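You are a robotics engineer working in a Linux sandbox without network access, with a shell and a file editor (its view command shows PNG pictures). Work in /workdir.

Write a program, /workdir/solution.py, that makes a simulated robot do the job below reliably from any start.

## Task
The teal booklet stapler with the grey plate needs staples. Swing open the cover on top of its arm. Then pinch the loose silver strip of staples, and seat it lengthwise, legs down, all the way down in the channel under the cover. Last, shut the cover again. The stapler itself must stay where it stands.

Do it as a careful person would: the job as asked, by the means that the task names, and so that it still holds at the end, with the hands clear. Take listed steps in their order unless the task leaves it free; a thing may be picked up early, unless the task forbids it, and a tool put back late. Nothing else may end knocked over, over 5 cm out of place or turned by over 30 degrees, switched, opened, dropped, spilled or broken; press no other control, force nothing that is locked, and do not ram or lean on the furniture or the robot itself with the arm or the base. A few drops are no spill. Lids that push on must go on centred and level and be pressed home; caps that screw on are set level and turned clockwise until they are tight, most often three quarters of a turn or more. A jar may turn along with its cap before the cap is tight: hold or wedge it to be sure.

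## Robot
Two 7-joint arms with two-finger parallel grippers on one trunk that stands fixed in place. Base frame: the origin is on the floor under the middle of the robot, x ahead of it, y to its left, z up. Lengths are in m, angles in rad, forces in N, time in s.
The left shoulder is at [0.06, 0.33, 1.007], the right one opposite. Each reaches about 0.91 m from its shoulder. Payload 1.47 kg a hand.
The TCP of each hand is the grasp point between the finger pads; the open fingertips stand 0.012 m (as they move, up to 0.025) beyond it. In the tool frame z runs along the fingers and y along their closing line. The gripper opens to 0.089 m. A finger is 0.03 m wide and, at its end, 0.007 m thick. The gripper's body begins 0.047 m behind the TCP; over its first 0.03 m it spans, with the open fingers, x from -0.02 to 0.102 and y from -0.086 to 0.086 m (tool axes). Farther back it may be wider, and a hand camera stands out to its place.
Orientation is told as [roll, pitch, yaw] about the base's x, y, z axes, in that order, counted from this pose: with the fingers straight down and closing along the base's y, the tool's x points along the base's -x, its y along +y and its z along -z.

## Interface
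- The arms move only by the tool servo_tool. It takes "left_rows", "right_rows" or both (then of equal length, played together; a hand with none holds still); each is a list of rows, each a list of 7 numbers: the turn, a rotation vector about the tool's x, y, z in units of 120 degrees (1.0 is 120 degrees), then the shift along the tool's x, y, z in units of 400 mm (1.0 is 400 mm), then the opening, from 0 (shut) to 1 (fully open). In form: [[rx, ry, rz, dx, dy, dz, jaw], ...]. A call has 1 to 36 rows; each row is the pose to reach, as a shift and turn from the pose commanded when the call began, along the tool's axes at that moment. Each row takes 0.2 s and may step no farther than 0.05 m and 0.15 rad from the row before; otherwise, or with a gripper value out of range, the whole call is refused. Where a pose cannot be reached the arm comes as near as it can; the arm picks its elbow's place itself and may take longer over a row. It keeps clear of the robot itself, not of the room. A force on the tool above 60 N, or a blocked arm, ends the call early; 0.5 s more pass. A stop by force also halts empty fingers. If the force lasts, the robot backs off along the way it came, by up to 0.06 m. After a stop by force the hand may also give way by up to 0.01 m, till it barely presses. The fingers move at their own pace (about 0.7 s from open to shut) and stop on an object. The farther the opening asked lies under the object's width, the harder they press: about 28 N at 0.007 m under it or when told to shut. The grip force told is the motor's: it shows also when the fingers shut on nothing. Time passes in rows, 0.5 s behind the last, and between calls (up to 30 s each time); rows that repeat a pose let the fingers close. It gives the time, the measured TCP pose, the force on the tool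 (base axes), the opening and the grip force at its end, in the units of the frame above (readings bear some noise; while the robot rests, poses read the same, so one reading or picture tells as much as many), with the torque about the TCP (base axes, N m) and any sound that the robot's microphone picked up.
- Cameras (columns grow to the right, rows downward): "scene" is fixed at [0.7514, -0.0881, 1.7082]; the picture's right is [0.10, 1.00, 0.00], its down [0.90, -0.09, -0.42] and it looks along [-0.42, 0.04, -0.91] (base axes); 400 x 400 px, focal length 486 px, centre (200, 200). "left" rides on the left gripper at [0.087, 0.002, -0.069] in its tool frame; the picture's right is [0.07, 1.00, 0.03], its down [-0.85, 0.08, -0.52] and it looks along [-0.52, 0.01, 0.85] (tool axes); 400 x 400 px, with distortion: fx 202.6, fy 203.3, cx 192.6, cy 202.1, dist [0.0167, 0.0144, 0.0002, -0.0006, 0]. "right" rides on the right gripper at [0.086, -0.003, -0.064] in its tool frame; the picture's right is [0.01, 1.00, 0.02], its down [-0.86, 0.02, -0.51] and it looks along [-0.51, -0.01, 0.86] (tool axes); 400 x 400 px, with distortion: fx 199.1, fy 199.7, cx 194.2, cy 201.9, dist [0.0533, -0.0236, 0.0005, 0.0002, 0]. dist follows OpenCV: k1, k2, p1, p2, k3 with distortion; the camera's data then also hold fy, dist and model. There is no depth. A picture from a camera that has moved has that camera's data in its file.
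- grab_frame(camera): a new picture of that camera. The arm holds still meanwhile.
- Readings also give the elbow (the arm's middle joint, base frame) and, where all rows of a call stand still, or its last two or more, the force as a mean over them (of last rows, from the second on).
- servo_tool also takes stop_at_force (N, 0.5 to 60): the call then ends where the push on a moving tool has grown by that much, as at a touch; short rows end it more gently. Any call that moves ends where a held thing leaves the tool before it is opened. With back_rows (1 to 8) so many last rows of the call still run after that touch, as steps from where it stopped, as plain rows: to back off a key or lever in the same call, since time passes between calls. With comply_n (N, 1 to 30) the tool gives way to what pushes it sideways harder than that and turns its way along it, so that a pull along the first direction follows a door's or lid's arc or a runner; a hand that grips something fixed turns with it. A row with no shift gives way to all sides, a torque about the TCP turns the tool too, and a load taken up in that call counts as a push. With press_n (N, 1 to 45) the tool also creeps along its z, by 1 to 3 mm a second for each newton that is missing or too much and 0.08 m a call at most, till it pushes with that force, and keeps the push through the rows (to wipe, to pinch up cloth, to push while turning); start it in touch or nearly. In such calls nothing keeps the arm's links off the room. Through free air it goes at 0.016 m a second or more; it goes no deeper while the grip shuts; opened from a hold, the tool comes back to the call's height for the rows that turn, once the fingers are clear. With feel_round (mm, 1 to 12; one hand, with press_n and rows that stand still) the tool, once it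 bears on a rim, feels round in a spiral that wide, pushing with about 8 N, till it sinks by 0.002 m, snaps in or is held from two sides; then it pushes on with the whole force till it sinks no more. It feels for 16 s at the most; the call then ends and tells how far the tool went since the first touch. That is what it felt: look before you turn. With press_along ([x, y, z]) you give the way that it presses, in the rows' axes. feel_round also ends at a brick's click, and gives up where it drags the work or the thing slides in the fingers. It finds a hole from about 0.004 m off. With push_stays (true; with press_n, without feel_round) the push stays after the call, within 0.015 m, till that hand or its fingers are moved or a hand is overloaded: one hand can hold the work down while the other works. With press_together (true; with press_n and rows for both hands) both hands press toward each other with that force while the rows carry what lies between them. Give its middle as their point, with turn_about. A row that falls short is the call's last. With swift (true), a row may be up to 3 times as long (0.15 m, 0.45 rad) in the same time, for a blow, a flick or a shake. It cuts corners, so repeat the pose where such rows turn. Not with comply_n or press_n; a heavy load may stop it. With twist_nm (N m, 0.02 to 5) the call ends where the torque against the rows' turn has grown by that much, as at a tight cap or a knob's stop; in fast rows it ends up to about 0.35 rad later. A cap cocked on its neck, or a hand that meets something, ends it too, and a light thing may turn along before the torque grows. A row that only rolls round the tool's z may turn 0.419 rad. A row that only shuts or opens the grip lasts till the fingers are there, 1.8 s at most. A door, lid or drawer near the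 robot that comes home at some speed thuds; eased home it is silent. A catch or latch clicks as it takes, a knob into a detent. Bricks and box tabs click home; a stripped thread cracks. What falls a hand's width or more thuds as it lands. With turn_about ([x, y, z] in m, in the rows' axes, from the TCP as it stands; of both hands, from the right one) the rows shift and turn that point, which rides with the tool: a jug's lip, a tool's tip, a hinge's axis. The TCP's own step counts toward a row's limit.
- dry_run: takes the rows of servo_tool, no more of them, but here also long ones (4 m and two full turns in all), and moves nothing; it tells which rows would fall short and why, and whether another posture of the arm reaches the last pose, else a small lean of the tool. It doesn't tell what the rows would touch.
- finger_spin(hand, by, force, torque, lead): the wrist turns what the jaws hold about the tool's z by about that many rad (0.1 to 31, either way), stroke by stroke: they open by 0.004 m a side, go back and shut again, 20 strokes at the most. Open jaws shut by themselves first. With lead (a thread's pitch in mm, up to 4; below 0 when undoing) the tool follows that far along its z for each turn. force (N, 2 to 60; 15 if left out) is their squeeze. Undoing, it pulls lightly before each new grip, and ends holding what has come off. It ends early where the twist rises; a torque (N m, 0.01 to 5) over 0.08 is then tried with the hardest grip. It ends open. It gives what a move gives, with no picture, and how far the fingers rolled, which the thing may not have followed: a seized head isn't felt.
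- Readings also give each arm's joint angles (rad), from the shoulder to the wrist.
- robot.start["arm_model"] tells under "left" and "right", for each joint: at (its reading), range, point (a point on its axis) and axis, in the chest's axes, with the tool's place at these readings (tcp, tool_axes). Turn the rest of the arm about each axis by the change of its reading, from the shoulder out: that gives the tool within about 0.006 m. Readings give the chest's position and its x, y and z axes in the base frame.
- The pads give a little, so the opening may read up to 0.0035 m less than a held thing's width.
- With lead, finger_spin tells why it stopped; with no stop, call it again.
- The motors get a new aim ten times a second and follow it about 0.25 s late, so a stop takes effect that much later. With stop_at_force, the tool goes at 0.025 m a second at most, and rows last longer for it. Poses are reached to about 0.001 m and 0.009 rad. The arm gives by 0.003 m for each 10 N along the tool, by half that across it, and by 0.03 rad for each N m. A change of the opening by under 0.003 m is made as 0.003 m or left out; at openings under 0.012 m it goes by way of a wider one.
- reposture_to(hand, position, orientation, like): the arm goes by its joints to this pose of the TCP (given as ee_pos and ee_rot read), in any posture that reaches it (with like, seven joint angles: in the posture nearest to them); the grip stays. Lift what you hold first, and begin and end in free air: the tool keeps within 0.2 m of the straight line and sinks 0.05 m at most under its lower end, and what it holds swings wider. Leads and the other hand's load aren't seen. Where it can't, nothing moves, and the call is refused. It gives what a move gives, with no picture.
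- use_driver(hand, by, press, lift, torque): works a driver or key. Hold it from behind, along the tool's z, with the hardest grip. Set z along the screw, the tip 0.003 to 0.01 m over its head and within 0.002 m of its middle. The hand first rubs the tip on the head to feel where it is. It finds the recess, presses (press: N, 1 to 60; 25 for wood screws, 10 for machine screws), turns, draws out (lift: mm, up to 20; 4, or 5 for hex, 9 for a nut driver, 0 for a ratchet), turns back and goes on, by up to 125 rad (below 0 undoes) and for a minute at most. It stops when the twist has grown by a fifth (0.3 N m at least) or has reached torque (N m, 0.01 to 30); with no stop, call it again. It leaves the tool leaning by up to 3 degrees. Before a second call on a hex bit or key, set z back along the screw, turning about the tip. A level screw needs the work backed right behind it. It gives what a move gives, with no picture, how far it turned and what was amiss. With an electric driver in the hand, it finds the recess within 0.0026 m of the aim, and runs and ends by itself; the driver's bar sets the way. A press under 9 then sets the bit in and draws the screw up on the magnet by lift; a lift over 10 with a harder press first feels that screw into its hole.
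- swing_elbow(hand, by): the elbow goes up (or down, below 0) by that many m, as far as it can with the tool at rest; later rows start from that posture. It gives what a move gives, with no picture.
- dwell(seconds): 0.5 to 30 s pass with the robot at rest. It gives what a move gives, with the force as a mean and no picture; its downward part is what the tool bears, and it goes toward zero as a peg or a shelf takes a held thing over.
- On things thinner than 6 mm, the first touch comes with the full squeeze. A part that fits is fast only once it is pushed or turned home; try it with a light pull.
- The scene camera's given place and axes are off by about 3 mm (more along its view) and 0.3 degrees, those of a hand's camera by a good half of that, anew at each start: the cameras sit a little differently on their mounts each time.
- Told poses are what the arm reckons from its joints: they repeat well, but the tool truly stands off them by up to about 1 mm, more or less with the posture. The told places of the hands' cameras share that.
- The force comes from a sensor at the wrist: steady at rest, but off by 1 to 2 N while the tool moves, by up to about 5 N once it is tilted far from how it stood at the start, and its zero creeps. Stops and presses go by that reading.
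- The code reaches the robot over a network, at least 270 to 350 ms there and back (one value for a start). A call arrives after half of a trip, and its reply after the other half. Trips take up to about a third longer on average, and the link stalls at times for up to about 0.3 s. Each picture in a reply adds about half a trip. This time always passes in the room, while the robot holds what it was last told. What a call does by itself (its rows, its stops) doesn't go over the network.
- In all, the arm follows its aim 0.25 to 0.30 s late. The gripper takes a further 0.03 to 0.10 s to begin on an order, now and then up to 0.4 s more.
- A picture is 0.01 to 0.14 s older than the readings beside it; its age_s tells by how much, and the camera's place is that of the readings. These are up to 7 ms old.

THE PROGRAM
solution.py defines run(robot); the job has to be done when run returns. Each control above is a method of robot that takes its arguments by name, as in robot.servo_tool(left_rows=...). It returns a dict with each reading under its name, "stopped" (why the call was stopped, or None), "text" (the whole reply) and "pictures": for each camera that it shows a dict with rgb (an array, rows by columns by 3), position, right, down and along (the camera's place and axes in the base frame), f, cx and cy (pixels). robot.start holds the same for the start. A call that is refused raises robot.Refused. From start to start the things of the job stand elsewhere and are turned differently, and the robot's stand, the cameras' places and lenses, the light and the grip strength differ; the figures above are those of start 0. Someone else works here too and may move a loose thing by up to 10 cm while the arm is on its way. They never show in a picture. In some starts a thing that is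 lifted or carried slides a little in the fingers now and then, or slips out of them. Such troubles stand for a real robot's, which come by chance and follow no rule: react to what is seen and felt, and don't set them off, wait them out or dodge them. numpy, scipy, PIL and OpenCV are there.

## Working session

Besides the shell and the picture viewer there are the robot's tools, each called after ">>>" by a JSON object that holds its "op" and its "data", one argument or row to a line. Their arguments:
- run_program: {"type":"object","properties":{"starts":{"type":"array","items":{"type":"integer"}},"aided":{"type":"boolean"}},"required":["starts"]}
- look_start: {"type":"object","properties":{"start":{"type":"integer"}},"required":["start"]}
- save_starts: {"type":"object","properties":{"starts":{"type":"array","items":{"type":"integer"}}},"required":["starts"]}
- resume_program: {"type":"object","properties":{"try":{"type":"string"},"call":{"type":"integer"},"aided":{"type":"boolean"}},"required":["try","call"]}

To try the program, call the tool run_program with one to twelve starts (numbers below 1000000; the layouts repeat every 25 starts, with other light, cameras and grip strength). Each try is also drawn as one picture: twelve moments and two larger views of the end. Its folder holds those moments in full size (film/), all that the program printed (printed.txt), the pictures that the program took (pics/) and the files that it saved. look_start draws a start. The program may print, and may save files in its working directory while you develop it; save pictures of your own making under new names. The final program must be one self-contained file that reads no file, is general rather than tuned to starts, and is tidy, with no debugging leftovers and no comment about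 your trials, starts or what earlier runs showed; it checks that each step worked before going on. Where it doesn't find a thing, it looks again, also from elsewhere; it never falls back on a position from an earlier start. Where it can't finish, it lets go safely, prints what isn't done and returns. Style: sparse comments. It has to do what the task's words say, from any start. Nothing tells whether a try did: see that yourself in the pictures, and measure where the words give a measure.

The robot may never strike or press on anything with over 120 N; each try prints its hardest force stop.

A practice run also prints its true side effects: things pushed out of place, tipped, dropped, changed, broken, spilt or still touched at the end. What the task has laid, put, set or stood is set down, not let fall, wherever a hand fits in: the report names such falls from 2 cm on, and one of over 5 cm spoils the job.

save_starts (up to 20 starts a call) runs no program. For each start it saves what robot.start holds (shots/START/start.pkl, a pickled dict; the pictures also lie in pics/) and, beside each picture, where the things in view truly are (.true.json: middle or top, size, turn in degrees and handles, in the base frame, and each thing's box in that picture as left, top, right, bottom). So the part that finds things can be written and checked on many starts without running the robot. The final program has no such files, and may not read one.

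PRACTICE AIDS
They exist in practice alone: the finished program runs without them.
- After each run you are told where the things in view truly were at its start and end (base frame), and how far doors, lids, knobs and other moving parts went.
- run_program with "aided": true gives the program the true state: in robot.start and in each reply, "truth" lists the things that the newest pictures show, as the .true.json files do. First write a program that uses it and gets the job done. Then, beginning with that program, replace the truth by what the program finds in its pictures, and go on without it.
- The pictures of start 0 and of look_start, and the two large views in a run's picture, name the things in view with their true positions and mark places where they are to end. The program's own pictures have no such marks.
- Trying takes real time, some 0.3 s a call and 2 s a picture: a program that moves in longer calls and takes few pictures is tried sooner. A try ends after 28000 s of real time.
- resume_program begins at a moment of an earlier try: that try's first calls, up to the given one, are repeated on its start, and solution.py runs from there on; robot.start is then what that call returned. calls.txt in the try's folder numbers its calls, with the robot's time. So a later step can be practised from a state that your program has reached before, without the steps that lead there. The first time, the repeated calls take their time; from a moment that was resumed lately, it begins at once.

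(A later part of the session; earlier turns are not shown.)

```bash
cd /workdir; cat src/f_job.py | head -400
```

```text
# ---------------------------------------------------------------- the job

Stance = collections.namedtuple("Stance", "merit hand heading lean pos rot")
LEVER, WIDE_OPEN, SEAT, REAR = 0.14, 96 * DEG, 0.098, 0.043
ALL_ROUND, SLEWS = np.arange(0, 360, 30) * DEG, np.radians([-70, -35, 0, 35, 70])
LEANS, HOOK_SKEWS = np.radians([35, 45, 55]), np.radians([0, 20, 40])
HOLDS = list(itertools.product((0.15, 0.178, 0.195), (0.027, 0.04, 0.053, 0.066),
                               np.radians([0, 12]), np.radians([0, 15, 24, 33, 42])))
RESTS = list(itertools.product((0.06, 0.1, 0.15), (-0.2, -0.14, 0.14, 0.2, 0.26)))
ROLL = {LEGS_DOWN: 0.0, ON_SIDE: 52 * DEG, LEGS_UP: 77 * DEG}
ASTRIDE, ABREAST, OVER_COVER = LENGTH + 0.012, WIDTH + 0.012, 0.046
ALONG, ACROSS = ALL_ROUND[::6], ALL_ROUND[3::6]
TILTS = np.radians([(-17, 0), (17, 0), (35, 0), (45, 0), (55, 0)])
ANY_TILT = np.radians(list(itertools.product((-17, -4, 4, 25, 45), (0, -20, 20))))
# Where fingers can act on the strip: along it, across it; their headings, tilts and opening; how surely it follows.
PURCHASES = [(0.0, 0.0, ALONG, TILTS, ABREAST, 2.0), (0.016, 0.0, ALONG, TILTS, ABREAST, 1.7),
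             (0.0, 0.017, ALONG, TILTS, 0.0, 1.2), (0.0, 0.011, ACROSS, TILTS, 0.0, 1.2),
             (0.016, 0.011, ACROSS, TILTS, 0.0, 0.8), (0.037, 0.0, ACROSS, TILTS, 0.0, 0.5),
             (0.0, 0.0, ALL_ROUND, ANY_TILT, 0.0, 0.2), (0.016, 0.0, ALL_ROUND, ANY_TILT, 0.0, 0.0)]


def bite(lean):
    """Where the pads' corners take the strip so that they fit the channel: behind its middle, over its foot."""
    return 0.009 * np.cos(2 * lean), 0.0105 - 0.009 * np.sin(2 * lean)


def best_first(stances):
    return sorted(stances, key=lambda stance: -stance.merit)


class Job:
    def __init__(self, robot):
        self.hands = left, right = Hand(robot, "left"), Hand(robot, "right")
        left.mate, right.mate = right, left
        self.stapler = self.table = self.rolled_from = None
        self.leads, self.dead_ends = [], []
        self.survey_shifts = itertools.cycle((0.0, -0.06, 0.05))
        self.catch_is_stiff = self.seated = False

    # Looking round

    def survey(self):
        for hand in self.hands:
            if self.table:
                self.park(hand)
            hand.width = FULLY_OPEN
        move_both({hand: (np.array([0.40, 0.21 * hand.side, 1.17]), hand.aim_rot) for hand in self.hands})
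        views, rot = [], facing(0, 30 * DEG)
        for row, x in enumerate(np.array([0.42, 0.52, 0.62]) + next(self.survey_shifts)):
            for y in np.array([0.14, 0.0, -0.14]) * (-1) ** row:
                move_both({hand: (hand.within_reach(np.array([x, y + 0.21 * hand.side, 1.18]), rot), rot)
                           for hand in self.hands})
                views += [hand.look() for hand in self.hands]
        return views

    def find_things(self):
        views = self.survey()
        for hand in self.hands:
            own = [view for view in views if view.hand == hand.name]
            offset = mount_offset(own)
            hand.mount_error = hand.mount_error + offset
            for view in own:
                view.origin = view.origin + view.tool @ offset
        for guess in stapler_guesses(views, table_height(views)):
            guess[4] = cover_angle(views, guess)
            pose, agreement = fit_stapler(views, guess, [0.02, 0.02, 0.02, 0.2, 0.2])
            if agreement > 0.5:
                self.stapler, self.table = pose, Table(views, pose)
                self.leads = self.leads[:1] + strips_from_afar(views, self.table, pose)
                self.leads += [Strip(0.0, self.on_stapler("base", (0.14, y, FOOT))) for y in (-0.04, 0.04)]
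                return
        raise Setback("the stapler was not found")

    def refit(self, views):
        slack = 0.004, 0.004, 0.001, 0.03, 0.05
        pose, agreement = fit_stapler(views, self.stapler, slack, reaches=(10, 7, 5, 3, 2.5))
        if agreement < 0.4:
            raise Setback("the stapler is not as it was last seen")
        self.stapler = pose

    def see_cover(self, views):
        self.stapler[4] = cover_angle(views, self.stapler)
        self.refit(views)

    def on_stapler(self, part, point):
        return self.stapler[:3] + part_axes(self.stapler)[part] @ point

    # Getting about

    def room(self, hand, pos, rot, width, slews=(0.0,)):
        """The gap between the arm and what stands on the table. That from the fingers to the stapler counts triple."""
        centres, radii = hand.balls(pos, rot, width, slews)
        gaps = stapler_distance(self.stapler, centres) - radii
        return min(np.min(self.table.distance(centres) - radii), np.min(np.where(radii < 0.03, 3 * gaps, gaps - 0.005)))

    def ease(self, hand, pos, rot, width):
        """About 1 for a pose with room and reach to spare, 0 for one without."""
        room, spare = self.room(hand, pos, rot, width), hand.spare_reach(pos, rot)
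        if min(room, spare) < 0.005:
            return 0.0
        leeway = np.interp(self.room(hand, pos, rot, width, SLEWS), [-0.02, 0.03], [0, 0.4])
        flip = np.interp(hand.wrist_bend(pos, rot), [-30 * DEG, 10 * DEG], [0.5, 1])
        ease = (10 * min(room, 0.04) + leeway + 6 * min(spare, 0.035)) * flip
        return max(ease - 0.5 * self.failures(hand, pos, rot), 0.0)

    def open_above(self, hand, pos, rot, width):
        """Whether the fingers can come straight down to this pose, past the stapler's overhanging arm."""
        return all(self.room(hand, pos + height * Z, rot, 1.125 * width) > 0.005 for height in (0.016, 0.03, 0.044))

    def failures(self, hand, pos, rot):
        return sum(who is hand and np.linalg.norm((where - pos)[:2]) < 0.02 and np.allclose(how, rot, atol=0.1)
                   for who, where, how in self.dead_ends)

    def shun(self, stance):
        self.dead_ends.append((stance.hand, stance.pos, stance.rot))

    def stances(self, point, headings, leans, width, hands=None, roll=0.0, offset=0.0):
        """Ways to bring the corners of the pads, or a spot offset from them, to a point."""
        found = []
        for hand, heading, lean in itertools.product(hands or self.hands, headings, leans):
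            rot = facing(heading, lean, roll)
            pos = point - rot @ (pad_corner(width) + offset)
            twist = abs(wrap(heading - hand.bearing(pos)))
            ease = twist < 112 * DEG and self.ease(hand, pos, rot, width)
            if ease and self.open_above(hand, pos, rot, width):
                merit = ease - 0.05 * twist + 0.02 * np.trace(rot.T @ hand.aim_rot)
                found.append(Stance(merit, hand, heading, lean, pos, rot))
        return best_first(found)

    def travel(self, hand, pos, rot):
        """Go up, across at the lowest clear level, and down; in short stretches where the wrist has no leeway."""
        def room(poses, slews):
            return min(self.room(hand, *pose, hand.width, slews) for pose in poses)

        ends = [(hand.aim, hand.aim_rot), (pos, rot)]
        lowest, safe = max(hand.aim[2], pos[2]), self.table.z + 0.32
        for level in [*np.arange(lowest, safe, 0.02), max(lowest, safe)]:
            stops = [(hand.within_reach(np.array([*p[:2], level]), r), r) for p, r in ends]
            poses = [(hand.within_reach(p, r), r) for p, r in hand.path(stops + ends[1:], step=0.03)]
            if all(room(poses, slews) >= min(0.04, room(ends, slews) - 0.004) for slews in ([0.0], SLEWS)):
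                break
        self.dead_ends.append((hand, pos, rot))
        while poses:
            hand.raise_elbow()
            slews = [hand.slew()]
            count = 10 if room(poses[:10], np.r_[SLEWS, SLEWS / 2 + slews]) > 0.005 else 2
            stretch, poses = poses[:count], poses[count:]
            if room(stretch, slews) < min(room([(hand.pos, hand.rot)], slews) - 0.004, 0):
                raise Setback("the arm has no room")
            if not hand.can_follow(stretch):
                raise Setback("the arm does not reach")
            felt = np.linalg.norm(hand.force)
            hand.follow(stretch)
            if np.linalg.norm(hand.force) > max(felt, 9):
                raise Setback("the hand met something")
        self.dead_ends.pop()

    def park(self, hand):
        try:
            if np.linalg.norm(hand.aim - hand.home[0]) > 0.02:
                self.travel(hand, *hand.home)
            if abs(hand.joints - HOME_JOINTS).max() < 80 * DEG:
                return
        except Setback:
            with contextlib.suppress(Setback):
                hand.shift((self.table.z + 0.4 - hand.aim[2]) * Z, step=0.02)
        hand.unwind()

    def approach(self, hand, pos, rot, width):
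        """Set the opening in free air, travel, and arrive with the shoulder's joints well away from their ends."""
        rooms = [self.room(hand, hand.aim, hand.aim_rot, each, []) for each in np.linspace(hand.width, width, 12)]
        if min(rooms) < min(rooms[0], 0.015):
            hand.shift(0.04 * Z, step=0.02)
        hand.width = width
        self.travel(hand, pos, rot)
        if abs(hand.joints[2]) > 100 * DEG and not self.holds(hand):
            self.travel(hand, np.array([*pos[:2], self.table.z + 0.34]), rot)
            hand.turn_shoulder_over()
            self.travel(hand, pos, rot)

    def hover(self, stance, height, width):
        self.park(stance.hand.mate)
        self.approach(stance.hand, stance.pos + height * Z, stance.rot, width)
        return stance.hand

    def withdraw(self):
        """Put down or let go of what is held, and take both hands away."""
        for hand in sorted(self.hands, key=lambda hand: -hand.pos[2]) if self.table else []:
            try:
                hand.relax()
                if self.holds(hand):
                    hand.touch((self.table.z - hand.pos[2]) * Z, step=0.003)
                if hand.opening > hand.width + 0.002:
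                    hand.grip(min(hand.opening + 0.012, FULLY_OPEN))
                if self.room(hand, hand.pos, hand.rot, hand.width, []) < 0.03:
                    with contextlib.suppress(Setback):
                        hand.shift(-0.03 * hand.rot[:, 2], step=0.01)
                self.park(hand)
            except (Setback, hand.robot.Refused) as reason:
                print(f"The {hand.name} hand stopped on its way back: {reason}.")

    # Opening the cover

    def cover_axes(self, angle):
        return part_axes([*self.stapler[:4], angle])["cover"]

    def pinch_pose(self, angle, back=0.0):
        rot = facing(self.stapler[3], 35 * DEG + 0.75 * max(angle - 55 * DEG, 0))
        return self.stapler[:3] + LEVER * self.cover_axes(angle)[:, 0] - (0.017 + back) * rot[:, 2], rot

    def pinched_angle(self, hand):
        x, _, z = (hand.pos + 0.017 * hand.rot[:, 2] - self.stapler[:3]) @ self.cover_axes(0)
        return np.arctan2(z, x)

    def hook_pose(self, hand, skew, back=0.0):
        """The shut fingers slanting in under the cover's lip from the side."""
        rot = self.cover_axes(0) @ facing(-90 * DEG * hand.side, 60 * DEG, skew * hand.side)
        lip = self.on_stapler("arm", (0.149 + 0.007 / np.cos(skew), 0.0155 * hand.side, -0.009))
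        return lip - rot @ (0.015, 0, 0.012 + back), rot

    def hook_ease(self, hand):
        """How easily a hand gets under the lip, and how far from square."""
        return max((self.ease(hand, *self.hook_pose(hand, skew, 0.04), 0.0) * (1 - skew / 2), skew)
                   for skew in HOOK_SKEWS)

    def hold_pose(self, hand, hold, height):
        """The shut fingertips over a spot of the plate, the hand leaning back and to its own side."""
        x, y, lean, roll = hold
        rot = turn(Z, self.stapler[3]) @ turn(X, -roll * hand.side) @ facing(15 * DEG * hand.side, lean)
        return self.on_stapler("base", (x, y * hand.side, PLATE_TOP + height)) - TIP * rot[:, 2], rot

    def best_hold(self, worker, work_pose):
        """The merit and the way of holding the plate down beside the worker. Held near its middle it tips least."""
        holder, options = worker.mate, [(0.0, HOLDS[0])]
        there, sizes = worker.balls(*work_pose, OVER_COVER, [0.0])
        for hold in HOLDS:
            centres, radii = holder.balls(*self.hold_pose(holder, hold, 0.004), 0.0, [0.0])
            if np.min(spatial.distance_matrix(centres, there) - radii[:, None] - sizes) > 0.01:
                x, y, lean, roll = hold
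                steadiness = 1.3 - 3 * abs(x - 0.17) - 8 * y - 0.2 * lean - 0.05 * roll
                options.append((steadiness * self.ease(holder, *self.hold_pose(holder, hold, 0.018), 0.0), hold))
        return max(options)

    def hold_plate(self, worker, work_pose):
        holder, (merit, hold) = worker.mate, self.best_hold(worker, work_pose)
        if not merit:
            raise Setback("there is no room to hold the plate")
        self.park(worker)
        holder.width = 0.0
        self.travel(holder, *self.hold_pose(holder, hold, 0.106))
        self.refit([holder.look()])
        self.travel(holder, *self.hold_pose(holder, hold, 0.018))
        holder.tare = holder.force
        if not holder.touch(-0.025 * Z, force=3, step=0.002):
            raise Setback("the plate was not felt")

    def release_plate(self, holder):
        """Take both hands off, and see how the cover stands."""
        views = [holder.mate.look()]
        self.park(holder.mate)
        holder.relax()
        holder.shift(-0.03 * holder.rot[:, 2])
        self.travel(holder, self.on_stapler("base", (0.09, 0.115 * holder.side, 0.25)), holder.aim_rot)
        self.see_cover(views + [holder.look()])

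    def pull_catch(self, worker):
        """Pull up harder and harder, against the other hand, until the hand gets away."""
        up = self.cover_axes(self.stapler[4])[:, 2]
        start = worker.pos @ up
        for pull in np.arange(3, 46, 3):
            worker.mate.bear_down(np.clip(1.6 * pull, 32, 48))
            worker.push(pull * up)
            if worker.pos @ up > start + 0.007:
                return
        raise Setback("the cover does not give")

    def pry_catch(self, worker):
        """Free a stiff catch from below, where the fingers need no grip."""
        skew = self.hook_ease(worker)[1]
        self.hold_plate(worker, self.hook_pose(worker, skew))
        self.approach(worker, *self.hook_pose(worker, skew, back=0.04), 0.0)
        self.refit([worker.look()])
        worker.settle(*self.hook_pose(worker, skew))
        worker.tare = worker.force
        if worker.touch(0.012 * self.cover_axes(0)[:, 2]):
            self.pull_catch(worker)
        worker.relax()
        worker.shift(-0.04 * worker.rot[:, 2], step=0.015)
        self.release_plate(worker.mate)

    def swing_up(self, worker):
        self.hold_plate(worker, self.pinch_pose(0))
        worker.width = OVER_COVER
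        self.travel(worker, *self.pinch_pose(self.stapler[4], back=0.05))
        worker.mate.bear_down(32)
        self.refit([worker.look()])
        worker.move(*self.pinch_pose(self.stapler[4]), step=0.012)
        worker.tare = worker.force
        worker.grip(0.023)
        if not 0.029 < worker.opening < 0.036:
            raise Setback("the fingers missed the cover")
        self.catch_is_stiff = True
        self.pull_catch(worker)
        worker.follow(worker.path(map(self.pinch_pose, np.linspace(self.pinched_angle(worker), WIDE_OPEN, 28)[1:])))
        if worker.opening < 0.029:
            raise Setback("the fingers slid off the cover")
        self.stapler[4], self.catch_is_stiff = self.pinched_angle(worker), False
        worker.relax()
        worker.grip(0.05)
        worker.shift(-0.05 * worker.rot[:, 2], step=0.02)
        self.release_plate(worker.mate)

    def open_cover(self):
        def pry_ease(worker):
            ease, skew = self.hook_ease(worker)
            return ease * self.best_hold(worker, self.hook_pose(worker, skew))[0]

        def swing_ease(worker):
            reaches = worker.spare_reach(*self.pinch_pose(0)) > 0.015
            trust = 0.2 ** self.failures(worker, *self.pinch_pose(self.stapler[4], back=0.05))
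            return self.best_hold(worker, self.pinch_pose(0))[0] * reaches * trust * (1 - 0.2 * worker.side)

        if self.catch_is_stiff and self.stapler[4] < 2 * DEG and any(map(pry_ease, self.hands)):
            self.pry_catch(max(self.hands, key=pry_ease))
        if self.stapler[4] < 88 * DEG:
            self.swing_up(max(self.hands, key=swing_ease))
        if self.stapler[4] < 88 * DEG:
            raise Setback("the cover did not stay open")

    # Getting hold of the strip

    def grasps(self, strip):
        """Ways to pinch the strip by its ends."""
        if np.ptp(floor_level(self.stapler, strip.foot[:2] + np.outer((-0.035, 0.035), turn(Z, strip.yaw)[:2, 0]))):
            return []
        found, leans = [], LEANS[-1:] if strip.lie == LEGS_UP else LEANS
        for heading, lean in itertools.product(strip.yaw + np.array([90, -90]) * DEG, leans):
            behind, over = np.abs(bite(lean)) if ROLL[strip.lie] else bite(lean)
            for grasp in self.stances(strip.foot + turn(Z, heading) @ (-behind, 0, over), [heading], [lean], ASTRIDE):
                if ROLL[strip.lie]:
                    bonus = 2.0 * (self.rolled_from is not None and np.cos(heading - self.rolled_from) > 0)
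                else:
                    ease = self.channel_ease(grasp.hand, lean)
                    bonus = 1.5 * (ease > 0) + ease - 0.3 * abs(lean - 43 * DEG)
                found.append(grasp._replace(merit=grasp.merit + bonus))
        return best_first(found)

    def handiness(self, strip):
        return max((grasp.merit for grasp in self.grasps(strip)), default=-1.0)

    def look_for_strip(self, lead, height, radius):
        """Look from above the place or, where the hand cannot get there, from farther back."""
        stances = [grasp._replace(pos=grasp.pos + height * Z) for grasp in self.grasps(lead) if height < 0.1]
        stances += self.stances(lead.foot + height * Z, ALL_ROUND, [0, 0.3], FULLY_OPEN)
        for lean in LEANS:
            stances += self.stances(lead.foot, ALL_ROUND, [lean], FULLY_OPEN, offset=(height + 0.04) * Z)
        for stance in stances:
            if self.room(stance.hand, stance.pos, stance.rot, FULLY_OPEN) > 0.005:
                view = self.hover(stance, 0.0, FULLY_OPEN).look()
                strip = strip_from_near(view, self.table, self.stapler, lead.foot, radius)
                if strip.score < 0.55:
                    self.shun(stance)
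                return strip
        return lead._replace(score=0.0)

    def sight_strip(self):
        """Look from near at each place where the strip may lie, and round it."""
        while self.leads:
            lead = self.leads[0]
            strip = self.look_for_strip(lead, 0.06, 0.03) if lead.score > 0 else lead
            if strip.score < 0.55:
                strip = self.look_for_strip(lead, 0.19, 0.13)
                if 0.3 < strip.score < 0.55:
                    strip = self.look_for_strip(strip, 0.06, 0.03)
            if strip.score >= 0.55:
                self.leads = [strip]
                return strip
            self.leads.pop(0)
        raise Setback("the strip was not found")

    def purchases(self, strip):
        """Ways to move the strip sideways: merit, stance, opening, and the way that it is pushed, if any."""
        axes = turn(Z, strip.yaw)
        for x, y, headings, tilts, width, merit in PURCHASES:
            for spot in itertools.product({x, -x}, {y, -y}, [HEIGHT]):
                point, stances = strip.foot + axes @ spot, []
                for lean, roll in tilts:
                    lowest = 0.03 * (lean < 0), 0.007 * np.sign(roll), 0
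                    stances += self.stances(point, strip.yaw + headings, [lean], width, roll=roll, offset=lowest)
                push = -axes @ (np.sign(spot) * (x > LENGTH / 2, 1, 0))
                yield from ((merit + 0.5 * stance.merit, stance, width, push) for stance in best_first(stances)[:3])

    def far_from_edge(self, place, strip, margin):
        """The table is sure only ahead of where the stapler's heel or the strip lies on it."""
        return any(x >= 0.12 * abs(y) for x, y, _ in place - [self.stapler[:3] + margin * X, strip.foot])

    def slides(self, strip):
        """Plans to slide the strip, never uphill."""
```

```bash
cd /workdir; cat src/f_job.py | tail -n +401
```

```text
        purchases = list(self.purchases(strip))
        for heading, length in itertools.product(ALL_ROUND + self.stapler[3], (0.025, 0.045, 0.065, 0.09, 0.12)):
            shift = length * turn(Z, heading)[:, 0]
            levels = floor_level(self.stapler, footprint(strip) + np.linspace(0, shift[:2], 30)[:, None])
            if np.any(levels > levels[0]) or not self.far_from_edge(strip.foot + shift, strip, 0.015):
                continue
            goal = strip._replace(foot=np.array([*(strip.foot + shift)[:2], self.table.z + levels[-1].max()]))
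            bare = 0.7 if levels[-1].max() else self.table.bare(goal.foot)
            margins = stapler_distance(self.stapler, goal.foot + 0.04 * Z), goal.foot[0] - self.stapler[0]
            visits = sum(np.linalg.norm((where - goal.foot)[:2]) < 0.06 for _, where, _ in self.dead_ends)
            worth = self.handiness(goal) / 2 + 4 * bare + 5 * np.minimum(margins, 0.08).sum() - length - visits / 4
            for merit, stance, width, push in purchases:
                if push @ shift >= 0.8 * length * push.any():
                    ease = min(self.ease(stance.hand, stance.pos + k / 3 * shift, stance.rot, width) for k in (1, 2, 3))
                    if ease and self.open_above(stance.hand, stance.pos + shift, stance.rot, width):
                        yield worth + merit + 0.5 * ease, stance, width, goal

    def slide_out(self, strip):
        """Bring the strip to where it can be pinched by its ends."""
        plans = list(self.slides(strip))
        if not plans:
            self.dead_ends.clear()
            raise Setback("the strip is out of reach")
        _, stance, width, goal = max(plans, key=lambda plan: plan[0])
        hand = self.hover(stance, 0.018, width)
        hand.touch(-0.03 * Z)
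        on_top = not width and hand.pos[2] > stance.pos[2] - HEIGHT / 2
        hand.move(hand.aim + (-0.004 if on_top else 0.0015) * Z)
        hand.grip(0.0)
        hand.shift((goal.foot - strip.foot) * [1, 1, 0], step=0.005)
        hand.touch(-0.022 * Z)
        hand.grip(width)
        hand.shift(0.025 * Z, step=0.01)
        self.shun(stance)
        self.leads = [goal]

    def legs_point_up(self, view, strip, grasp):
        """Judge by the strip's ends; in doubt, by a slanting look at its far side."""
        depth = (groove(view, strip, (1, 0)) + groove(view, strip, (-1, 0))) / 2
        hand, width = grasp.hand, grasp.hand.width
        slanting = self.stances(strip.foot + 0.025 * Z, [grasp.heading], [20 * DEG], width, [hand])
        slanting += self.stances(strip.foot + turn(Z, grasp.heading) @ (-0.08, 0, 0.025), [grasp.heading], [45 * DEG],
                                 width, [hand])
        if not (slanting and 0.015 < depth < 0.12):
            return depth > 0.05
        view = self.hover(slanting[0], 0.0, width).look()
        self.hover(grasp, 0.016, width)
        far_side = 0, np.sign(turn(Z, strip.yaw)[:, 1] @ (strip.foot - view.origin))
        return groove(view, sharpen(view, strip, (WIDTH, HEIGHT)), far_side) > 0.09

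    def reach_strip(self):
        """Bring the open fingers just over the strip, wherever it lies by then."""
        strip = self.sight_strip()
        for _ in range(8):
            grasps = self.grasps(strip)
            if not grasps:
                self.slide_out(strip)
                strip = self.sight_strip()
                continue
            grasp = grasps[0]
            view = self.hover(grasp, 0.016, ASTRIDE + 0.008).look()
            seen = strip_from_near(view, self.table, self.stapler, strip.foot, 0.02)
            if seen.score < 0.45:
                self.shun(grasp)
                strip = self.sight_strip()
                continue
            if seen.lie == LEGS_DOWN and self.legs_point_up(view, seen, grasp):
                seen = seen._replace(lie=LEGS_UP)
            if seen.lie != strip.lie or np.linalg.norm(seen.foot - strip.foot) > 0.006:
                strip = seen
                self.leads = [seen]
            else:
                spin = turn(Z, wrap(seen.yaw - strip.yaw, np.pi))
                return seen, grasp._replace(pos=seen.foot + spin @ (grasp.pos - strip.foot), rot=spin @ grasp.rot)
        raise Setback("the strip could not be got at")

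    def lift_strip(self, grasp):
        hand = grasp.hand
        hand.width = ASTRIDE
        hand.settle(grasp.pos + 0.008 * Z, grasp.rot)
        if not hand.touch(-0.018 * Z) or hand.pos[2] > grasp.pos[2] + 0.004:
            self.shun(grasp)
            raise Setback("the fingers did not come down beside the strip")
        sink = (tip_length(LENGTH) - tip_length(ASTRIDE)) * np.cos(grasp.lean)
        hand.move(hand.aim + (bite(grasp.lean)[1] + sink) * Z)
        hand.grip(LENGTH - 0.005)
        hand.shift(0.02 * Z, step=0.008)
        self.check_held(hand)

    def holds(self, hand):
        return hand.width < LENGTH - 0.004 and abs(hand.opening - LENGTH) < 0.0025

    def check_held(self, hand):
        if not self.holds(hand):
            raise Setback("the strip is not in the fingers")

    def resting_place(self, strip, grasp):
        """Where to lay the strip so that it is easy to pinch; rolled a quarter turn unless its legs point down."""
        feet = [self.on_stapler("base", (x, y, FOOT)) for x, y in RESTS]
        options, lean = [(-np.inf, grasp, strip)], grasp.lean - ROLL[strip.lie]
        for foot in [foot for foot in feet if self.far_from_edge(foot, strip, 0.04)] + [strip.foot]:
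            worth = 5 * self.table.bare(foot) - 5 * np.linalg.norm(foot - grasp.hand.pos)
            for stance in self.stances(foot, grasp.heading + ALL_ROUND, [lean], ASTRIDE, [grasp.hand]):
                there = strip._replace(foot=foot, yaw=stance.heading + np.pi / 2, lie=LEGS_DOWN)
                rolls_on = strip.lie == LEGS_UP and bool(self.stances(foot, [stance.heading], LEANS, ASTRIDE))
                options.append((worth + stance.merit + self.handiness(there) + 2 * rolls_on, stance, there))
        return max(options, key=lambda option: option[0])[1:]

    def set_down(self, stance, there):
        hand = self.hover(stance, 0.025, stance.hand.width)
        self.check_held(hand)
        hand.touch(-0.032 * Z)
        hand.grip(ASTRIDE + 0.008)
        self.leads = [there]
        hand.shift(0.03 * Z)

    # Seating the strip

    def channel_pose(self, hand, lean, height, x=SEAT, aside=0.0, width=LENGTH):
        """The hand leaning in from its own side, with the corners of its pads this high over the channel's floor."""
        rot = part_axes(self.stapler)["arm"] @ facing(-90 * DEG * hand.side, lean)
        point = self.on_stapler("arm", (x, hand.side * bite(lean)[0] + aside, FLOOR + height))
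        return point - rot @ pad_corner(width), rot

    def channel_ease(self, hand, lean):
        return self.ease(hand, *self.channel_pose(hand, lean, 0.024), ASTRIDE)

    def over_floor(self, hand):
        return (hand.corner() - self.stapler[:3]) @ part_axes(self.stapler)["arm"][:, 2] - FLOOR

    def lay_in(self, grasp):
        """Set the strip on the channel's floor. A drop would set it sliding down the slope."""
        hand = grasp.hand
        self.travel(hand, *self.channel_pose(hand, grasp.lean, 0.026))
        self.refit([hand.look()])
        forward, _, up = part_axes(self.stapler)["arm"].T
        for aside in (0.0, 0.0025, -0.0025, 0.005, -0.005):
            self.check_held(hand)
            hand.settle(*self.channel_pose(hand, grasp.lean, 0.018, aside=aside * hand.side))
            if hand.touch(-0.022 * up) and self.over_floor(hand) < 0.0065:
                break
        else:
            raise Setback("the strip does not go down into the channel")
        self.check_held(hand)
        hand.grip(ASTRIDE)
        self.seated = True
        hand.move(hand.aim + 0.001 * up)
        hand.move(hand.aim - 0.003 * forward, step=0.001)
        hand.move(hand.aim + 0.03 * up, step=0.005)

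    def rake_forward(self, hand):
        """Draw or push what lies in the channel to its front, with the shut fingertips."""
        forward, _, up = part_axes(self.stapler)["arm"].T
        hand.settle(*self.channel_pose(hand, LEANS[0], 0.02, REAR, width=0.0))
        hand.touch(-0.023 * up)
        on_top = self.over_floor(hand) > 0.003
        hand.move(hand.aim + (-0.001 if on_top else 0.001) * up)
        hand.move(hand.aim + (0.054 if on_top else 0.015) * forward, step=0.002)
        hand.move(hand.aim + 0.014 * up, step=0.001)

    def fetch_from_channel(self, hand):
        """Take out a strip that fell into the channel, since it may have turned over. Tells whether one is held."""
        for _ in range(3):
            self.approach(hand, *self.channel_pose(hand, LEANS[0], 0.04), 0.0)
            self.refit([hand.look()])
            self.rake_forward(hand)
            up, hand.width = part_axes(self.stapler)["arm"][:, 2], LENGTH + 0.03
            hand.move(*self.channel_pose(hand, LEANS[0], 0.018, SEAT - 0.008, width=hand.width), step=0.01)
            if hand.touch(-0.021 * up) and self.over_floor(hand) < 0.004:
                tips = hand.aim + tip_length(hand.width) * hand.rot[:, 2] + 0.001 * up
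                while hand.width > LENGTH:
                    hand.width -= 0.007
                    hand.move(tips - tip_length(hand.width) * hand.rot[:, 2])
            hand.move(hand.aim + 0.03 * up, step=0.005)
            if self.holds(hand):
                return True
        return False

    def carry(self, strip, grasp):
        """Take the strip into the channel or, where this grasp does not allow that, lay it better."""
        if not ROLL[strip.lie] and self.channel_ease(grasp.hand, grasp.lean):
            self.lift_strip(grasp)
            self.lay_in(grasp)
        else:
            stance, there = self.resting_place(strip, grasp)
            self.lift_strip(grasp)
            self.set_down(stance, there)
            self.rolled_from = stance.heading if ROLL[strip.lie] else None

    def seat_strip(self):
        self.open_cover()
        for _ in range(20):
            if self.seated:
                return
            if not any(self.channel_ease(hand, lean) for hand in self.hands for lean in LEANS):
                self.dead_ends.clear()
                raise Setback("no hand has room at the channel")
            strip, grasp = self.reach_strip()
            hand = grasp.hand
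            try:
                self.carry(strip, grasp)
            except Setback:
                if self.holds(hand):
                    self.set_down(*self.resting_place(strip, grasp))
                if hand.width > LENGTH:
                    raise
                print("The strip slipped from the fingers.")
                under = hand.corner() - 0.04 * hand.rot[:, 0]
                self.leads, self.rolled_from = [Strip(0.0, np.array([*under[:2], self.table.z]))], None
                if over_stapler(self.stapler, hand.corner()[:2], 0.02)[1] and self.fetch_from_channel(hand):
                    self.set_down(*self.resting_place(strip._replace(lie=LEGS_DOWN), grasp._replace(lean=LEANS[0])))
        raise Setback("the strip could not be carried legs down")

    # Shutting the cover

    def stroke_pose(self, angle, along=0.135):
        """The shut fingertips lying against the top of the cover."""
        rot, axes = facing(self.stapler[3], 35 * DEG), self.cover_axes(angle)
        tip = axes @ (along, 0, 0.0065 + 0.015 * abs(rot[:, 0] @ axes[:, 2]))
        return self.stapler[:3] + tip - TIP * rot[:, 2], rot

    def stroke_down(self, hand):
        start = self.stapler[4] + 6 * DEG
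        pos, rot = self.stroke_pose(start + 6 * DEG)
        self.travel(hand, self.on_stapler("base", (-0.08, 0.03 * hand.side, 0.27)), rot)
        hand.follow(hand.path([(pos + 0.05 * Z, rot), self.stroke_pose(start)]))
        hand.follow(hand.path(map(self.stroke_pose, np.arange(3.5 * DEG, start, 3 * DEG)[::-1])))
        hand.shift(0.03 * Z, step=0.015)
        self.stapler[4] = 2.5 * DEG

    def feel_cover(self, hand):
        """Come down on the cover's end; tells how much higher it stands than when shut."""
        hand.tare = hand.force
        if not hand.touch(-0.035 * Z, force=3, step=0.002):
            raise Setback("the cover was not felt")
        return hand.pos[2] - self.stroke_pose(0.0, along=0.157)[0][2]

    def shut_cover(self):
        hand = max(self.hands, key=lambda hand: hand.spare_reach(*self.stroke_pose(0)))
        self.park(hand.mate)
        hand.width, hand.clicked = 0.0, False
        if self.stapler[4] > 5 * DEG:
            self.stroke_down(hand)
        pos, rot = self.stroke_pose(6 * DEG, along=0.159)
        self.travel(hand, pos, rot)
        before = self.feel_cover(hand)
        for press in np.minimum(np.arange(8, 72, 4), 58):
            if before > 0.001 and not hand.clicked:
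                hand.push(-press * Z, briefly=press > 28)
        hand.move(pos, step=0.002)
        after = self.feel_cover(hand)
        hand.move(pos + 0.04 * Z, step=0.01)
        if after > (0.005 if hand.clicked else max(0.0015, before - 0.003)):
            raise Setback("the cover did not latch")


def run(robot):
    job = Job(robot)
    steps = [("open the cover", job.open_cover, 5), ("seat the strip", job.seat_strip, 8),
             ("shut the cover", job.shut_cover, 3)]
    for done, (name, step, attempts) in enumerate(steps):
        for attempt in range(attempts):
            try:
                if attempt or not done:
                    job.find_things()
                step()
                break
            except (Setback, robot.Refused) as reason:
                print(f"Could not {name}: {reason}.")
                job.withdraw()
        else:
            print("Not done: " + ", ".join(step[0] for step in steps[done:]) + ".")
            return
    job.withdraw()
    print("The stapler is loaded and shut.")
```

```bash
cd /workdir; ls -lt dev | tail -n +101 | awk '{print $5,$7,$8,$9}' | column -c 200; cat src/b_stapler.py | head -80
```

```text
# ---------------------------------------------------------------- the stapler

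# Its frame has the origin on the cover's hinge and x toward the plate. The arm slopes up from there.
SLOPE = 11 * DEG
FOOT, PLATE_TOP, RIM, FLOOR = -0.048, -0.0375, -0.0072, -0.017
PLATE = (0.0875, 0.2475, -0.08, 0.08)
# Parts: what carries it, colour, low corner, high corner, radius of its edges.
PARTS = [
    ("base", "grey", (0.0875, -0.08, -0.0418), (0.2475, 0.08, PLATE_TOP), 0.001),
    ("base", "teal", (0.1106, -0.08, PLATE_TOP), (0.115, 0.08, -0.0313), 0.001),
    ("base", "teal", (-0.0125, -0.0222, -0.046), (0.0875, 0.0222, -0.038), 0.002),
    ("base", "teal", (-0.0097, 0.0176, -0.045), (0.0314, 0.0218, 0.0135), 0.001),
    ("base", "teal", (-0.0097, -0.0218, -0.045), (0.0314, -0.0176, 0.0135), 0.001),
    ("arm", "steel", (0.0, -0.012, -0.02), (0.145, 0.012, RIM), 0.001),
    ("cover", "teal", (0.0, -0.0155, -0.004), (0.155, 0.0155, 0.0065), 0.004),
]
ARM, COVER = 5, 6
# For each colour: the backgrounds that it stands out from, and the mix of red, green and blue that shows it.
CONTRASTS = {"teal": (["room", "grey"], [-1, 0.7, 0.3]), "grey": (["room"], [0, 0.1, 0.3]), "steel": ([], None)}


def part_axes(pose):
    """A pose is the hinge's x, y, z, the heading and the cover's angle."""
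    base = turn(Z, pose[3])
    return {"base": base, "arm": base @ turn(Y, -SLOPE), "cover": base @ turn(Y, -SLOPE - pose[4])}


def over_stapler(pose, xy, margin=0.0):
    """Which points lie over the plate, and which over the base or the arm."""
    x, y = np.moveaxis((xy - pose[:2]) @ turn(Z, pose[3])[:2, :2], -1, 0)
    plate = (x > PLATE[0] - margin) & (x < PLATE[1] + margin) & (abs(y) < PLATE[3] + margin)
    return plate, (x > -0.013 - margin) & (x < 0.155 + margin) & (abs(y) < 0.022 + margin)


def floor_level(pose, xy):
    """How high over the table the plate, its guide or the base stands at these points."""
    local = (xy - pose[:2]) @ turn(Z, pose[3])[:2, :2]
    return np.max([np.all((local > low[:2]) & (local < high[:2]), -1) * (high[2] - FOOT)
                   for carrier, _, low, high, _ in PARTS if carrier == "base"], 0)


def stapler_distance(pose, points):
    local = {carrier: (points - pose[:3]) @ axes for carrier, axes in part_axes(pose).items()}
    return np.min([np.linalg.norm(local[carrier] - np.clip(local[carrier], low, high), axis=-1)
                   for carrier, _, low, high, _ in PARTS], 0)


def first_hit(pose, eye, points):
    """The index of the part that each ray meets first, or -1."""
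    axes, depths = part_axes(pose), []
    for carrier, _, low, high, _ in PARTS:
        start, ray = (eye - pose[:3]) @ axes[carrier], unit(points - eye) @ axes[carrier] + 1e-12
        a, b = (low - start) / ray, (high - start) / ray
        enter, leave = np.minimum(a, b).max(-1), np.maximum(a, b).min(-1)
        depths.append(np.where((enter < leave) & (enter > 0), enter, np.inf))
    return np.where(np.isfinite(np.min(depths, 0)), np.argmin(depths, 0), -1)


def outline(pose, eye, index):
    """Points on a part's outline, with the edge's direction and its outward normal, in the carrier's axes."""
    carrier, _, low, high, radius = PARTS[index]
    low, high = np.add(low, radius), np.subtract(high, radius)
    eye = (eye - pose[:3]) @ part_axes(pose)[carrier]
    rows = [np.zeros((0, 3, 3))]
    for k, a, b in itertools.product(range(3), (-1, 1), (-1, 1)):
        i, j = (k + 1) % 3, (k + 2) % 3
        ticks = np.arange(low[k] + 0.004, high[k] - 0.003, 0.003)
        points = np.zeros((len(ticks), 3))
        points[:, k], points[:, i], points[:, j] = ticks, (high if a > 0 else low)[i], (high if b > 0 else low)[j]
        if len(ticks):
            normal = unit(np.cross(np.eye(3)[k], points[0] - eye))
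            normal *= np.sign(a * normal[i] + b * normal[j])
            if a * normal[i] > 0 and b * normal[j] > 0:
                rows.append(np.stack(np.broadcast_arrays(points + radius * normal, np.eye(3)[k], normal), 1))
    return np.concatenate(rows)


def find_edges(view, points, along, outward, weights, reach):bash: column: command not found
```

```bash
cd /workdir; cat src/e_hand.py; cat dev/rec.py
```

```text
# ---------------------------------------------------------------- the hands

FULLY_OPEN, TIP, MOST_LAG = 0.0889, 0.0257, 0.033
HOME_JOINTS = np.radians([-48, -42, 15, 121, 19, 88, -35])
# The wrist and the forearm as balls: outward along the wrist's axis, toward the elbow, and radius.
ARM_BALLS = np.array([(-0.025, 0, 0.047), (0.055, 0, 0.047), (0.055, 0.065, 0.04), (0, 0.14, 0.05), (0, 0.22, 0.05)])


class Setback(Exception):
    """A step did not go as planned."""


def facing(heading, lean=0.0, roll=0.0):
    """Tool axes with the camera toward the heading, and the fingers leaning that way from straight down."""
    return turn(Z, heading) @ turn(Y, -lean) @ turn(X, roll + np.pi)


def pad_corner(width):
    """The lowest point of a leaning hand: midway between the corners of its pads."""
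    return np.array([-0.015, 0.0, tip_length(width)])


def hand_balls(width):
    """The hand as balls: x, y, z in the tool's axes, and radius."""
    gap, tip = width / 2, tip_length(width)
    half = [(x, gap + 0.0035, tip - z, 0.0035) for x in (-0.012, 0, 0.012) for z in (0.003, 0.014, 0.026)]
    half += [(-0.012, gap / 3, tip - 0.003, 0.0035), (0, gap + 0.006, tip - 0.025, 0.011),
             (0, gap + 0.009, tip - 0.05, 0.018), (0, gap + 0.025, tip - 0.07, 0.02), (0, 0.02, -0.085, 0.04),
             (0, 0.04, -0.157, 0.03)]
    body = [(0.08, 0, -0.068, 0.027), (-0.05, 0, -0.11, 0.02),
            (0, 0, -0.13, 0.045), (0, 0, -0.18, 0.05), (0, 0, -0.24, 0.05)]
    return np.vstack([half, np.multiply(half, [1, -1, 1, 1]), body])


class Hand:
    def __init__(self, robot, name):
        self.robot, self.name, self.mate = robot, name, None
        self.side = 1 if name == "left" else -1
        self.shoulder = np.array([0.06, 0.33 * self.side, 1.007])
        self.home = np.array([0.36, 0.42 * self.side, 1.17]), facing(0, 15 * DEG)
        self.mount_error, self.tare, self.clicked = np.zeros(3), np.zeros(3), False
        self.read(robot.start)
        self.aim, self.aim_rot, self.width = self.pos, self.rot, FULLY_OPEN

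    def read(self, reply):
        self.pos = np.array(reply[self.name + "_ee_pos"], float)
        self.rot = Rotation.from_euler("xyz", reply[self.name + "_ee_rot"]).as_matrix() @ facing(np.pi)
        self.force = np.array(reply[self.name + "_wrist_force"], float)
        self.opening, self.joints = reply[self.name + "_opening"], np.array(reply[self.name + "_joint angles"])

    def heed(self, reply):
        """Take in the readings after a move. A stop leaves both hands aiming where they are."""
        self.clicked |= "click" in reply["text"]
        for hand in (self, self.mate):
            hand.read(reply)
            if reply["stopped"]:
                hand.aim, hand.aim_rot = hand.pos, hand.rot
        if reply["stopped"]:
            raise Setback(reply["stopped"])

    def look(self):
        return View(self.robot.grab_frame(camera=self.name)["pictures"][self.name], self)

    def corner(self):
        return self.pos + self.rot @ pad_corner(self.opening)

    # The arm's shape

    def bearing(self, pos):
        return np.arctan2(pos[1] - self.shoulder[1], pos[0] - self.shoulder[0])

    def _way_to_shoulder(self, pos, rot):
        x, y, _ = (self.shoulder - pos) @ rot
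        return np.arctan2(y, x)

    def slew(self):
        """How far the wrist stands round the tool from the shoulder's side."""
        return wrap(np.pi + self.side * self.joints[6] - self._way_to_shoulder(self.pos, self.rot))

    def wrist(self, pos, rot, slew=0.0):
        """The wrist's place, the tool's axes turned with x toward it, and the way on to the raised elbow."""
        axes = rot @ turn(Z, self._way_to_shoulder(pos, rot) + slew)
        place = pos + axes @ (0.076, 0, -0.247)
        span = self.shoulder - place
        rise = np.sqrt(max(0.33 ** 2 - span @ span / 4, 0))
        return place, axes, unit(span / 2 + rise * unit(Z - span * span[2] / (span @ span)))

    def wrist_bend(self, pos, rot):
        """Below zero the wrist would have to flip over."""
        _, axes, onward = self.wrist(pos, rot)
        return np.arctan2(onward @ axes[:, 0], -onward @ axes[:, 2])

    def spare_reach(self, pos, rot):
        return 0.649 - np.linalg.norm(self.wrist(pos, rot)[0] - self.shoulder)

    def within_reach(self, pos, rot):
        """The place, drawn toward the shoulder as far as needed."""
        inward = -turn(Z, self.bearing(pos))[:, 0]
        places = (pos + gap * inward for gap in np.arange(0, 0.4, 0.002))
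        return next((place for place in places if self.spare_reach(place, rot) > 0.004), pos)

    def balls(self, pos, rot, width, slews):
        """Centres and radii of balls that cover the hand and the forearm."""
        local = hand_balls(width)
        centres = [pos + local[:, :3] @ rot.T]
        for place, axes, onward in (self.wrist(pos, rot, slew) for slew in slews):
            centres.append(place + ARM_BALLS[:, :2] @ [self.side * axes[:, 1], onward])
        return np.vstack(centres), np.r_[local[:, 3], np.tile(ARM_BALLS[:, 2], len(slews))]

    # Moving

    def _angles(self, pos, rot):
        heading, pitch, roll = Rotation.from_matrix(rot @ turn(X, np.pi)).as_euler("ZYX")
        middle = self.bearing(pos) - 0.2 * self.side
        return middle + wrap(heading - middle), -pitch, roll

    def path(self, stops, step=0.04, rows=1):
        """Poses on straight lines through the stops, turning the way that the wrist allows."""
        poses = [(self.aim, self.aim_rot)]
        for stop in stops:
            a, b = (np.r_[pose[0], self._angles(*pose)] for pose in (poses[-1], stop))
            heading, lean, roll = abs(b - a)[3:]
            count = int(max(np.linalg.norm((b - a)[:3]) / step, np.hypot(heading + roll, lean) / 0.13)) + 1
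            poses += [(p[:3], facing(*p[3:])) for p in np.linspace(a, b, max(count, rows) + 1)[1:]]
        return poses[1:]

    def rows(self, poses):
        return [np.r_[Rotation.from_matrix(self.aim_rot.T @ rot).as_rotvec() / (120 * DEG),
                      (pos - self.aim) @ self.aim_rot / 0.4, self.width / FULLY_OPEN].tolist() for pos, rot in poses]

    def can_follow(self, poses):
        return "fall short" not in self.robot.dry_run(**{self.name + "_rows": self.rows(poses)})["text"]

    def follow(self, poses):
        servo({self: poses})

    def move(self, pos, rot=None, step=0.04):
        self.follow(self.path([(pos, self.aim_rot if rot is None else rot)], step))

    def shift(self, by, step=0.04):
        """A move in free air, kept within reach."""
        self.move(self.within_reach(self.aim + by, self.aim_rot), step=step)

    def settle(self, pos, rot):
        """Move, then take out what the arm is off by."""
        self.move(pos, rot, step=0.01)
        for gain in (1.0, 0.6):
            if np.linalg.norm((pos - self.pos)[:2]) > 0.0006:
                self.move(self.aim + gain * (pos - self.pos))

    def raise_elbow(self):
        if abs(np.prod(np.sin(self.joints[1:3]))) > 0.4:
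            with contextlib.suppress(self.robot.Refused):
                self.heed(self.robot.swing_elbow(hand=self.name, by=0.3))

    def unwind(self):
        """Go home from high up by the joints. A flipped wrist is first stretched out, so that it can turn back."""
        if abs(self.joints[4]) > 90 * DEG:
            with contextlib.suppress(Setback):
                self.move(np.array([0.5, 0.46 * self.side, 1.3]), facing(0, 80 * DEG))
        self.reposture(*self.home, HOME_JOINTS)

    def turn_shoulder_over(self):
        """Take the same shape of the arm with the first and third joints half a turn away from their ends."""
        shoulder = wrap(self.joints[:3] * [1, -1, 1] + [np.pi, 0, np.pi])
        with contextlib.suppress(self.robot.Refused):
            self.reposture(self.aim, self.aim_rot, np.r_[shoulder, self.joints[3:]])

    def reposture(self, pos, rot, joints):
        angles = Rotation.from_matrix(rot @ facing(np.pi).T).as_euler("xyz")
        self.heed(self.robot.reposture_to(hand=self.name, position=pos.tolist(), orientation=angles.tolist(),
                                          like=joints.tolist()))
        self.aim, self.aim_rot = self.pos, self.rot

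    # Gripping and feeling

    def grip(self, width):
        self.width = width
        self.follow([(self.aim, self.aim_rot)])

    def touch(self, shift, force=2.0, step=0.001):
        """Advance until something is felt; tells whether it was."""
        start, rot, way = self.aim, self.aim_rot, unit(shift)
        try:
            servo({self: self.path([(start + shift, rot)], step)}, stop_at_force=force)
        except Setback as reason:
            if "force" not in str(reason):
                raise
            self.aim, self.aim_rot = start + way * ((self.pos - start) @ way), rot
            return True
        return False

    def push(self, force, briefly=False):
        """Tension the arm so that the tool pushes with about this force. It bears a great lag only briefly."""
        axes = turn(Z, self.bearing(self.pos))
        give = axes @ np.array([[0.6, 0, 0.34], [0, 0.5, 0], [0.34, 0, 0.83]]) @ axes.T / 1000
        lag = self.aim - self.pos + give @ (force + self.force - self.tare)
        lasting = unit(lag) * min(np.linalg.norm(lag), MOST_LAG)
        lags = 6 * briefly * [lag] + 4 * [lasting]
        self.follow(self.path([(self.pos + by, self.aim_rot) for by in lags], step=0.003))

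    def bear_down(self, force):
        """Build up a downward push in steps, so that the fingertips do not skid."""
        for _ in range(4):
            felt = self.force[2] - self.tare[2]
            if felt < force - 4 and np.linalg.norm(self.aim - self.pos) < MOST_LAG - 0.002:
                self.push(-min(force, 1.5 * max(felt, 0) + 7) * Z)

    def relax(self):
        if np.linalg.norm(self.aim - self.pos) > 0.003:
            self.move(self.pos, step=0.005)


def servo(paths, **options):
    """Play one path for each hand given."""
    leader = next(iter(paths))
    for first in range(0, len(paths[leader]), 36):
        parts = {hand: poses[first:first + 36] for hand, poses in paths.items()}
        rows = {hand.name + "_rows": hand.rows(part) for hand, part in parts.items()}
        reply = leader.robot.servo_tool(**rows, **options)
        leader.heed(reply)
        short = "out of reach" in reply["text"]
        for hand, part in parts.items():
            hand.aim, hand.aim_rot = (hand.pos, hand.rot) if short else part[-1]
        if short:
            raise Setback("a pose was out of reach")


def move_both(goals):
    rows = max(len(hand.path([goal])) for hand, goal in goals.items())
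    servo({hand: hand.path([goal], rows=rows) for hand, goal in goals.items()})


# ================= dev only
import pickle, sys, time, traceback
np.set_printoptions(suppress=True, precision=4, linewidth=200)
_T = {}
_log = None
def L(*a): print(*a, file=_log); _log.flush()
def _true_pose():
    T = _T
    if 'stapler cover' not in T: return None
    c = T['stapler cover']; piv = np.array(c['pivot']); a = np.radians(c['now'])
    if 'yaw0' not in T:
        pts = [np.array(T[k][f]).reshape(-1)[:2] - piv[:2] for k, f in (('stapler arm', 'handles'), ('booklet stapler', 'centre'), ('stapler magazine', 'top')) if k in T]
        if a < 0.6: pts.append(np.array(c['handles'][0][:2]) - piv[:2])
        if not pts: return None
        d = sum(p * np.linalg.norm(p) for p in pts)
    return np.array([*piv, np.arctan2(d[1], d[0]), a])
class Rec:
    def __init__(s, robot): s.r = robot; s.start = robot.start; s.Refused = robot.Refused; s.n = 0; s.t = 0
    def __getattr__(s, k):
        def call(**kw):
            r = getattr(s.r, k)(**kw); s.n += 1
            new = {t['name']: t for t in r.get('truth', [])}; _T.update(new)
            who = '/'.join(f.name for f in traceback.extract_stack() if f.name in Job.__dict__ or f.name in ('touch', 'push', 'grip', 'settle', 'relax', 'unwind'))
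            s.t = r.get('time', s.t); line = '%d t%.1f %s' % (s.n, s.t, who)
            for h in ('left', 'right'):
                if h + '_rows' in kw and k == 'servo_tool':
                    line += ' %s%d p%s f%s op%.4f' % (h[0], len(kw[h + '_rows']), np.round(np.array(r[h + '_ee_pos']) * 1000, 1), np.array(r[h + '_wrist_force']), r[h + '_opening'])
                    line += ' q' + ','.join('%.0f' % a for a in np.degrees(r[h + '_joint angles']))
            if k != 'servo_tool': line += ' ' + k
            if 'hand' in kw: line += ' q' + ','.join('%.0f' % a for a in np.degrees(r[kw['hand'] + '_joint angles']))
            tp = _true_pose()
            if tp is not None:
                if 'stapler cover' in new: line += ' cov%.0f' % _T['stapler cover']['now']
                if 'stapler arm' in new and _T['stapler arm']['now']: line += ' arm%.0f' % _T['stapler arm']['now']
                if 'strip of staples' in new:
                    t = _T['strip of staples']; q = (t['centre'] - tp[:3]) @ part_axes(tp)['arm'] * 1000
                    line += ' strip%s yaw%.0f tilt%.0f' % (('@%s' % np.int32(np.round(q))) if abs(q[1]) < 20 and q[0] < 170 else np.int32(np.array(t['centre']) * 1000), t['yaw'], t['tilt'])
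            line += ''.join(' ## ' + l[:200] for l in r['text'].split('\n') if (k == 'servo_tool' or 'short' in l) and not l.startswith(('time', 'left_', 'right_', 'chest', 'left joints', 'right joints')))
            L(line); s.last = r
            return r
        return call
_look = Hand.look
def look(self):
    v = _look(self)
    pickle.dump(dict(r=self.robot.last, p=self.pos, R=self.rot, op=self.opening, mount=self.mount_error), open('v%03d.pkl' % self.robot.n, 'wb'))
    return v
Hand.look = look
_fit = fit_stapler
def fit_stapler(views, guess, *a, **k):
    p, ag = _fit(views, guess, *a, **k); tp = _true_pose(); K = [1e3, 1e3, 1e3, 57.3, 57.3]
    L('   fit', np.round(p * K, 1), 'd', np.round((p - guess) * K, 1), 'ag %.2f' % ag, '' if tp is None else 'err %s' % np.round((p - tp) * K, 1))
    return p, ag
_near = strip_from_near
def strip_from_near(*a):
    s = _near(*a); L('   near r%.2f' % a[4], '%.2f' % s.score, np.round(s.foot * 1000, 1), round(s.yaw / DEG), *s[3:]); return s
_afar = strips_from_afar
def strips_from_afar(*a):
    S = _afar(*a); L('   afar', [('%.2f' % s.score, np.round(s.foot * 1000).tolist(), round(s.yaw / DEG)) for s in S])
    pickle.dump(dict(table={k: v for k, v in a[1].__dict__.items() if k != 'grid'}, stapler=a[2]), open('table.pkl', 'wb')); return S
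_run = run
def run(robot):
    global _log
    _log = open('log.txt', 'w')
    _run(Rec(robot))
_hollow = groove
def groove(*a):
    h = _hollow(*a); L('   groove %.3f' % h, a[2]); return h
_lift = Job.lift_strip
def lift_strip(self, g):
    L('   grasp', g.hand.name, 'merit %.2f' % g.merit, 'heading', round(wrap(g.heading) / DEG), 'lean', round(g.lean / DEG), 'chan %.2f' % self.channel_ease(g.hand, g.lean)); _lift(self, g)
Job.lift_strip = lift_strip
_of = Job.over_floor
def over_floor(self, h):
    z = _of(self, h); L('   over_floor %.1f' % (1000 * z)); return z
Job.over_floor = over_floor
_feel = Job.feel_cover
def feel_cover(self, h):
    z = _feel(self, h); L('   proud %.1f' % (1000 * z)); return z
Job.feel_cover = feel_cover
_travel = Job.travel
def _tr(self, h, p, r):
    _travel(self, h, p, r)
    L('   arrived', h.name, 'slew %.0f' % (h.slew() / DEG), 'room %.0f' % (1000 * self.room(h, h.pos, h.rot, h.width, [h.slew()])), 'off', np.round(1000 * (h.pos - h.aim), 1))
Job.travel = _tr
_print = print
def print(*a, **k):
    _print(*a, **k)
    if not k: _print('   PRINT', *a, file=_log)
```

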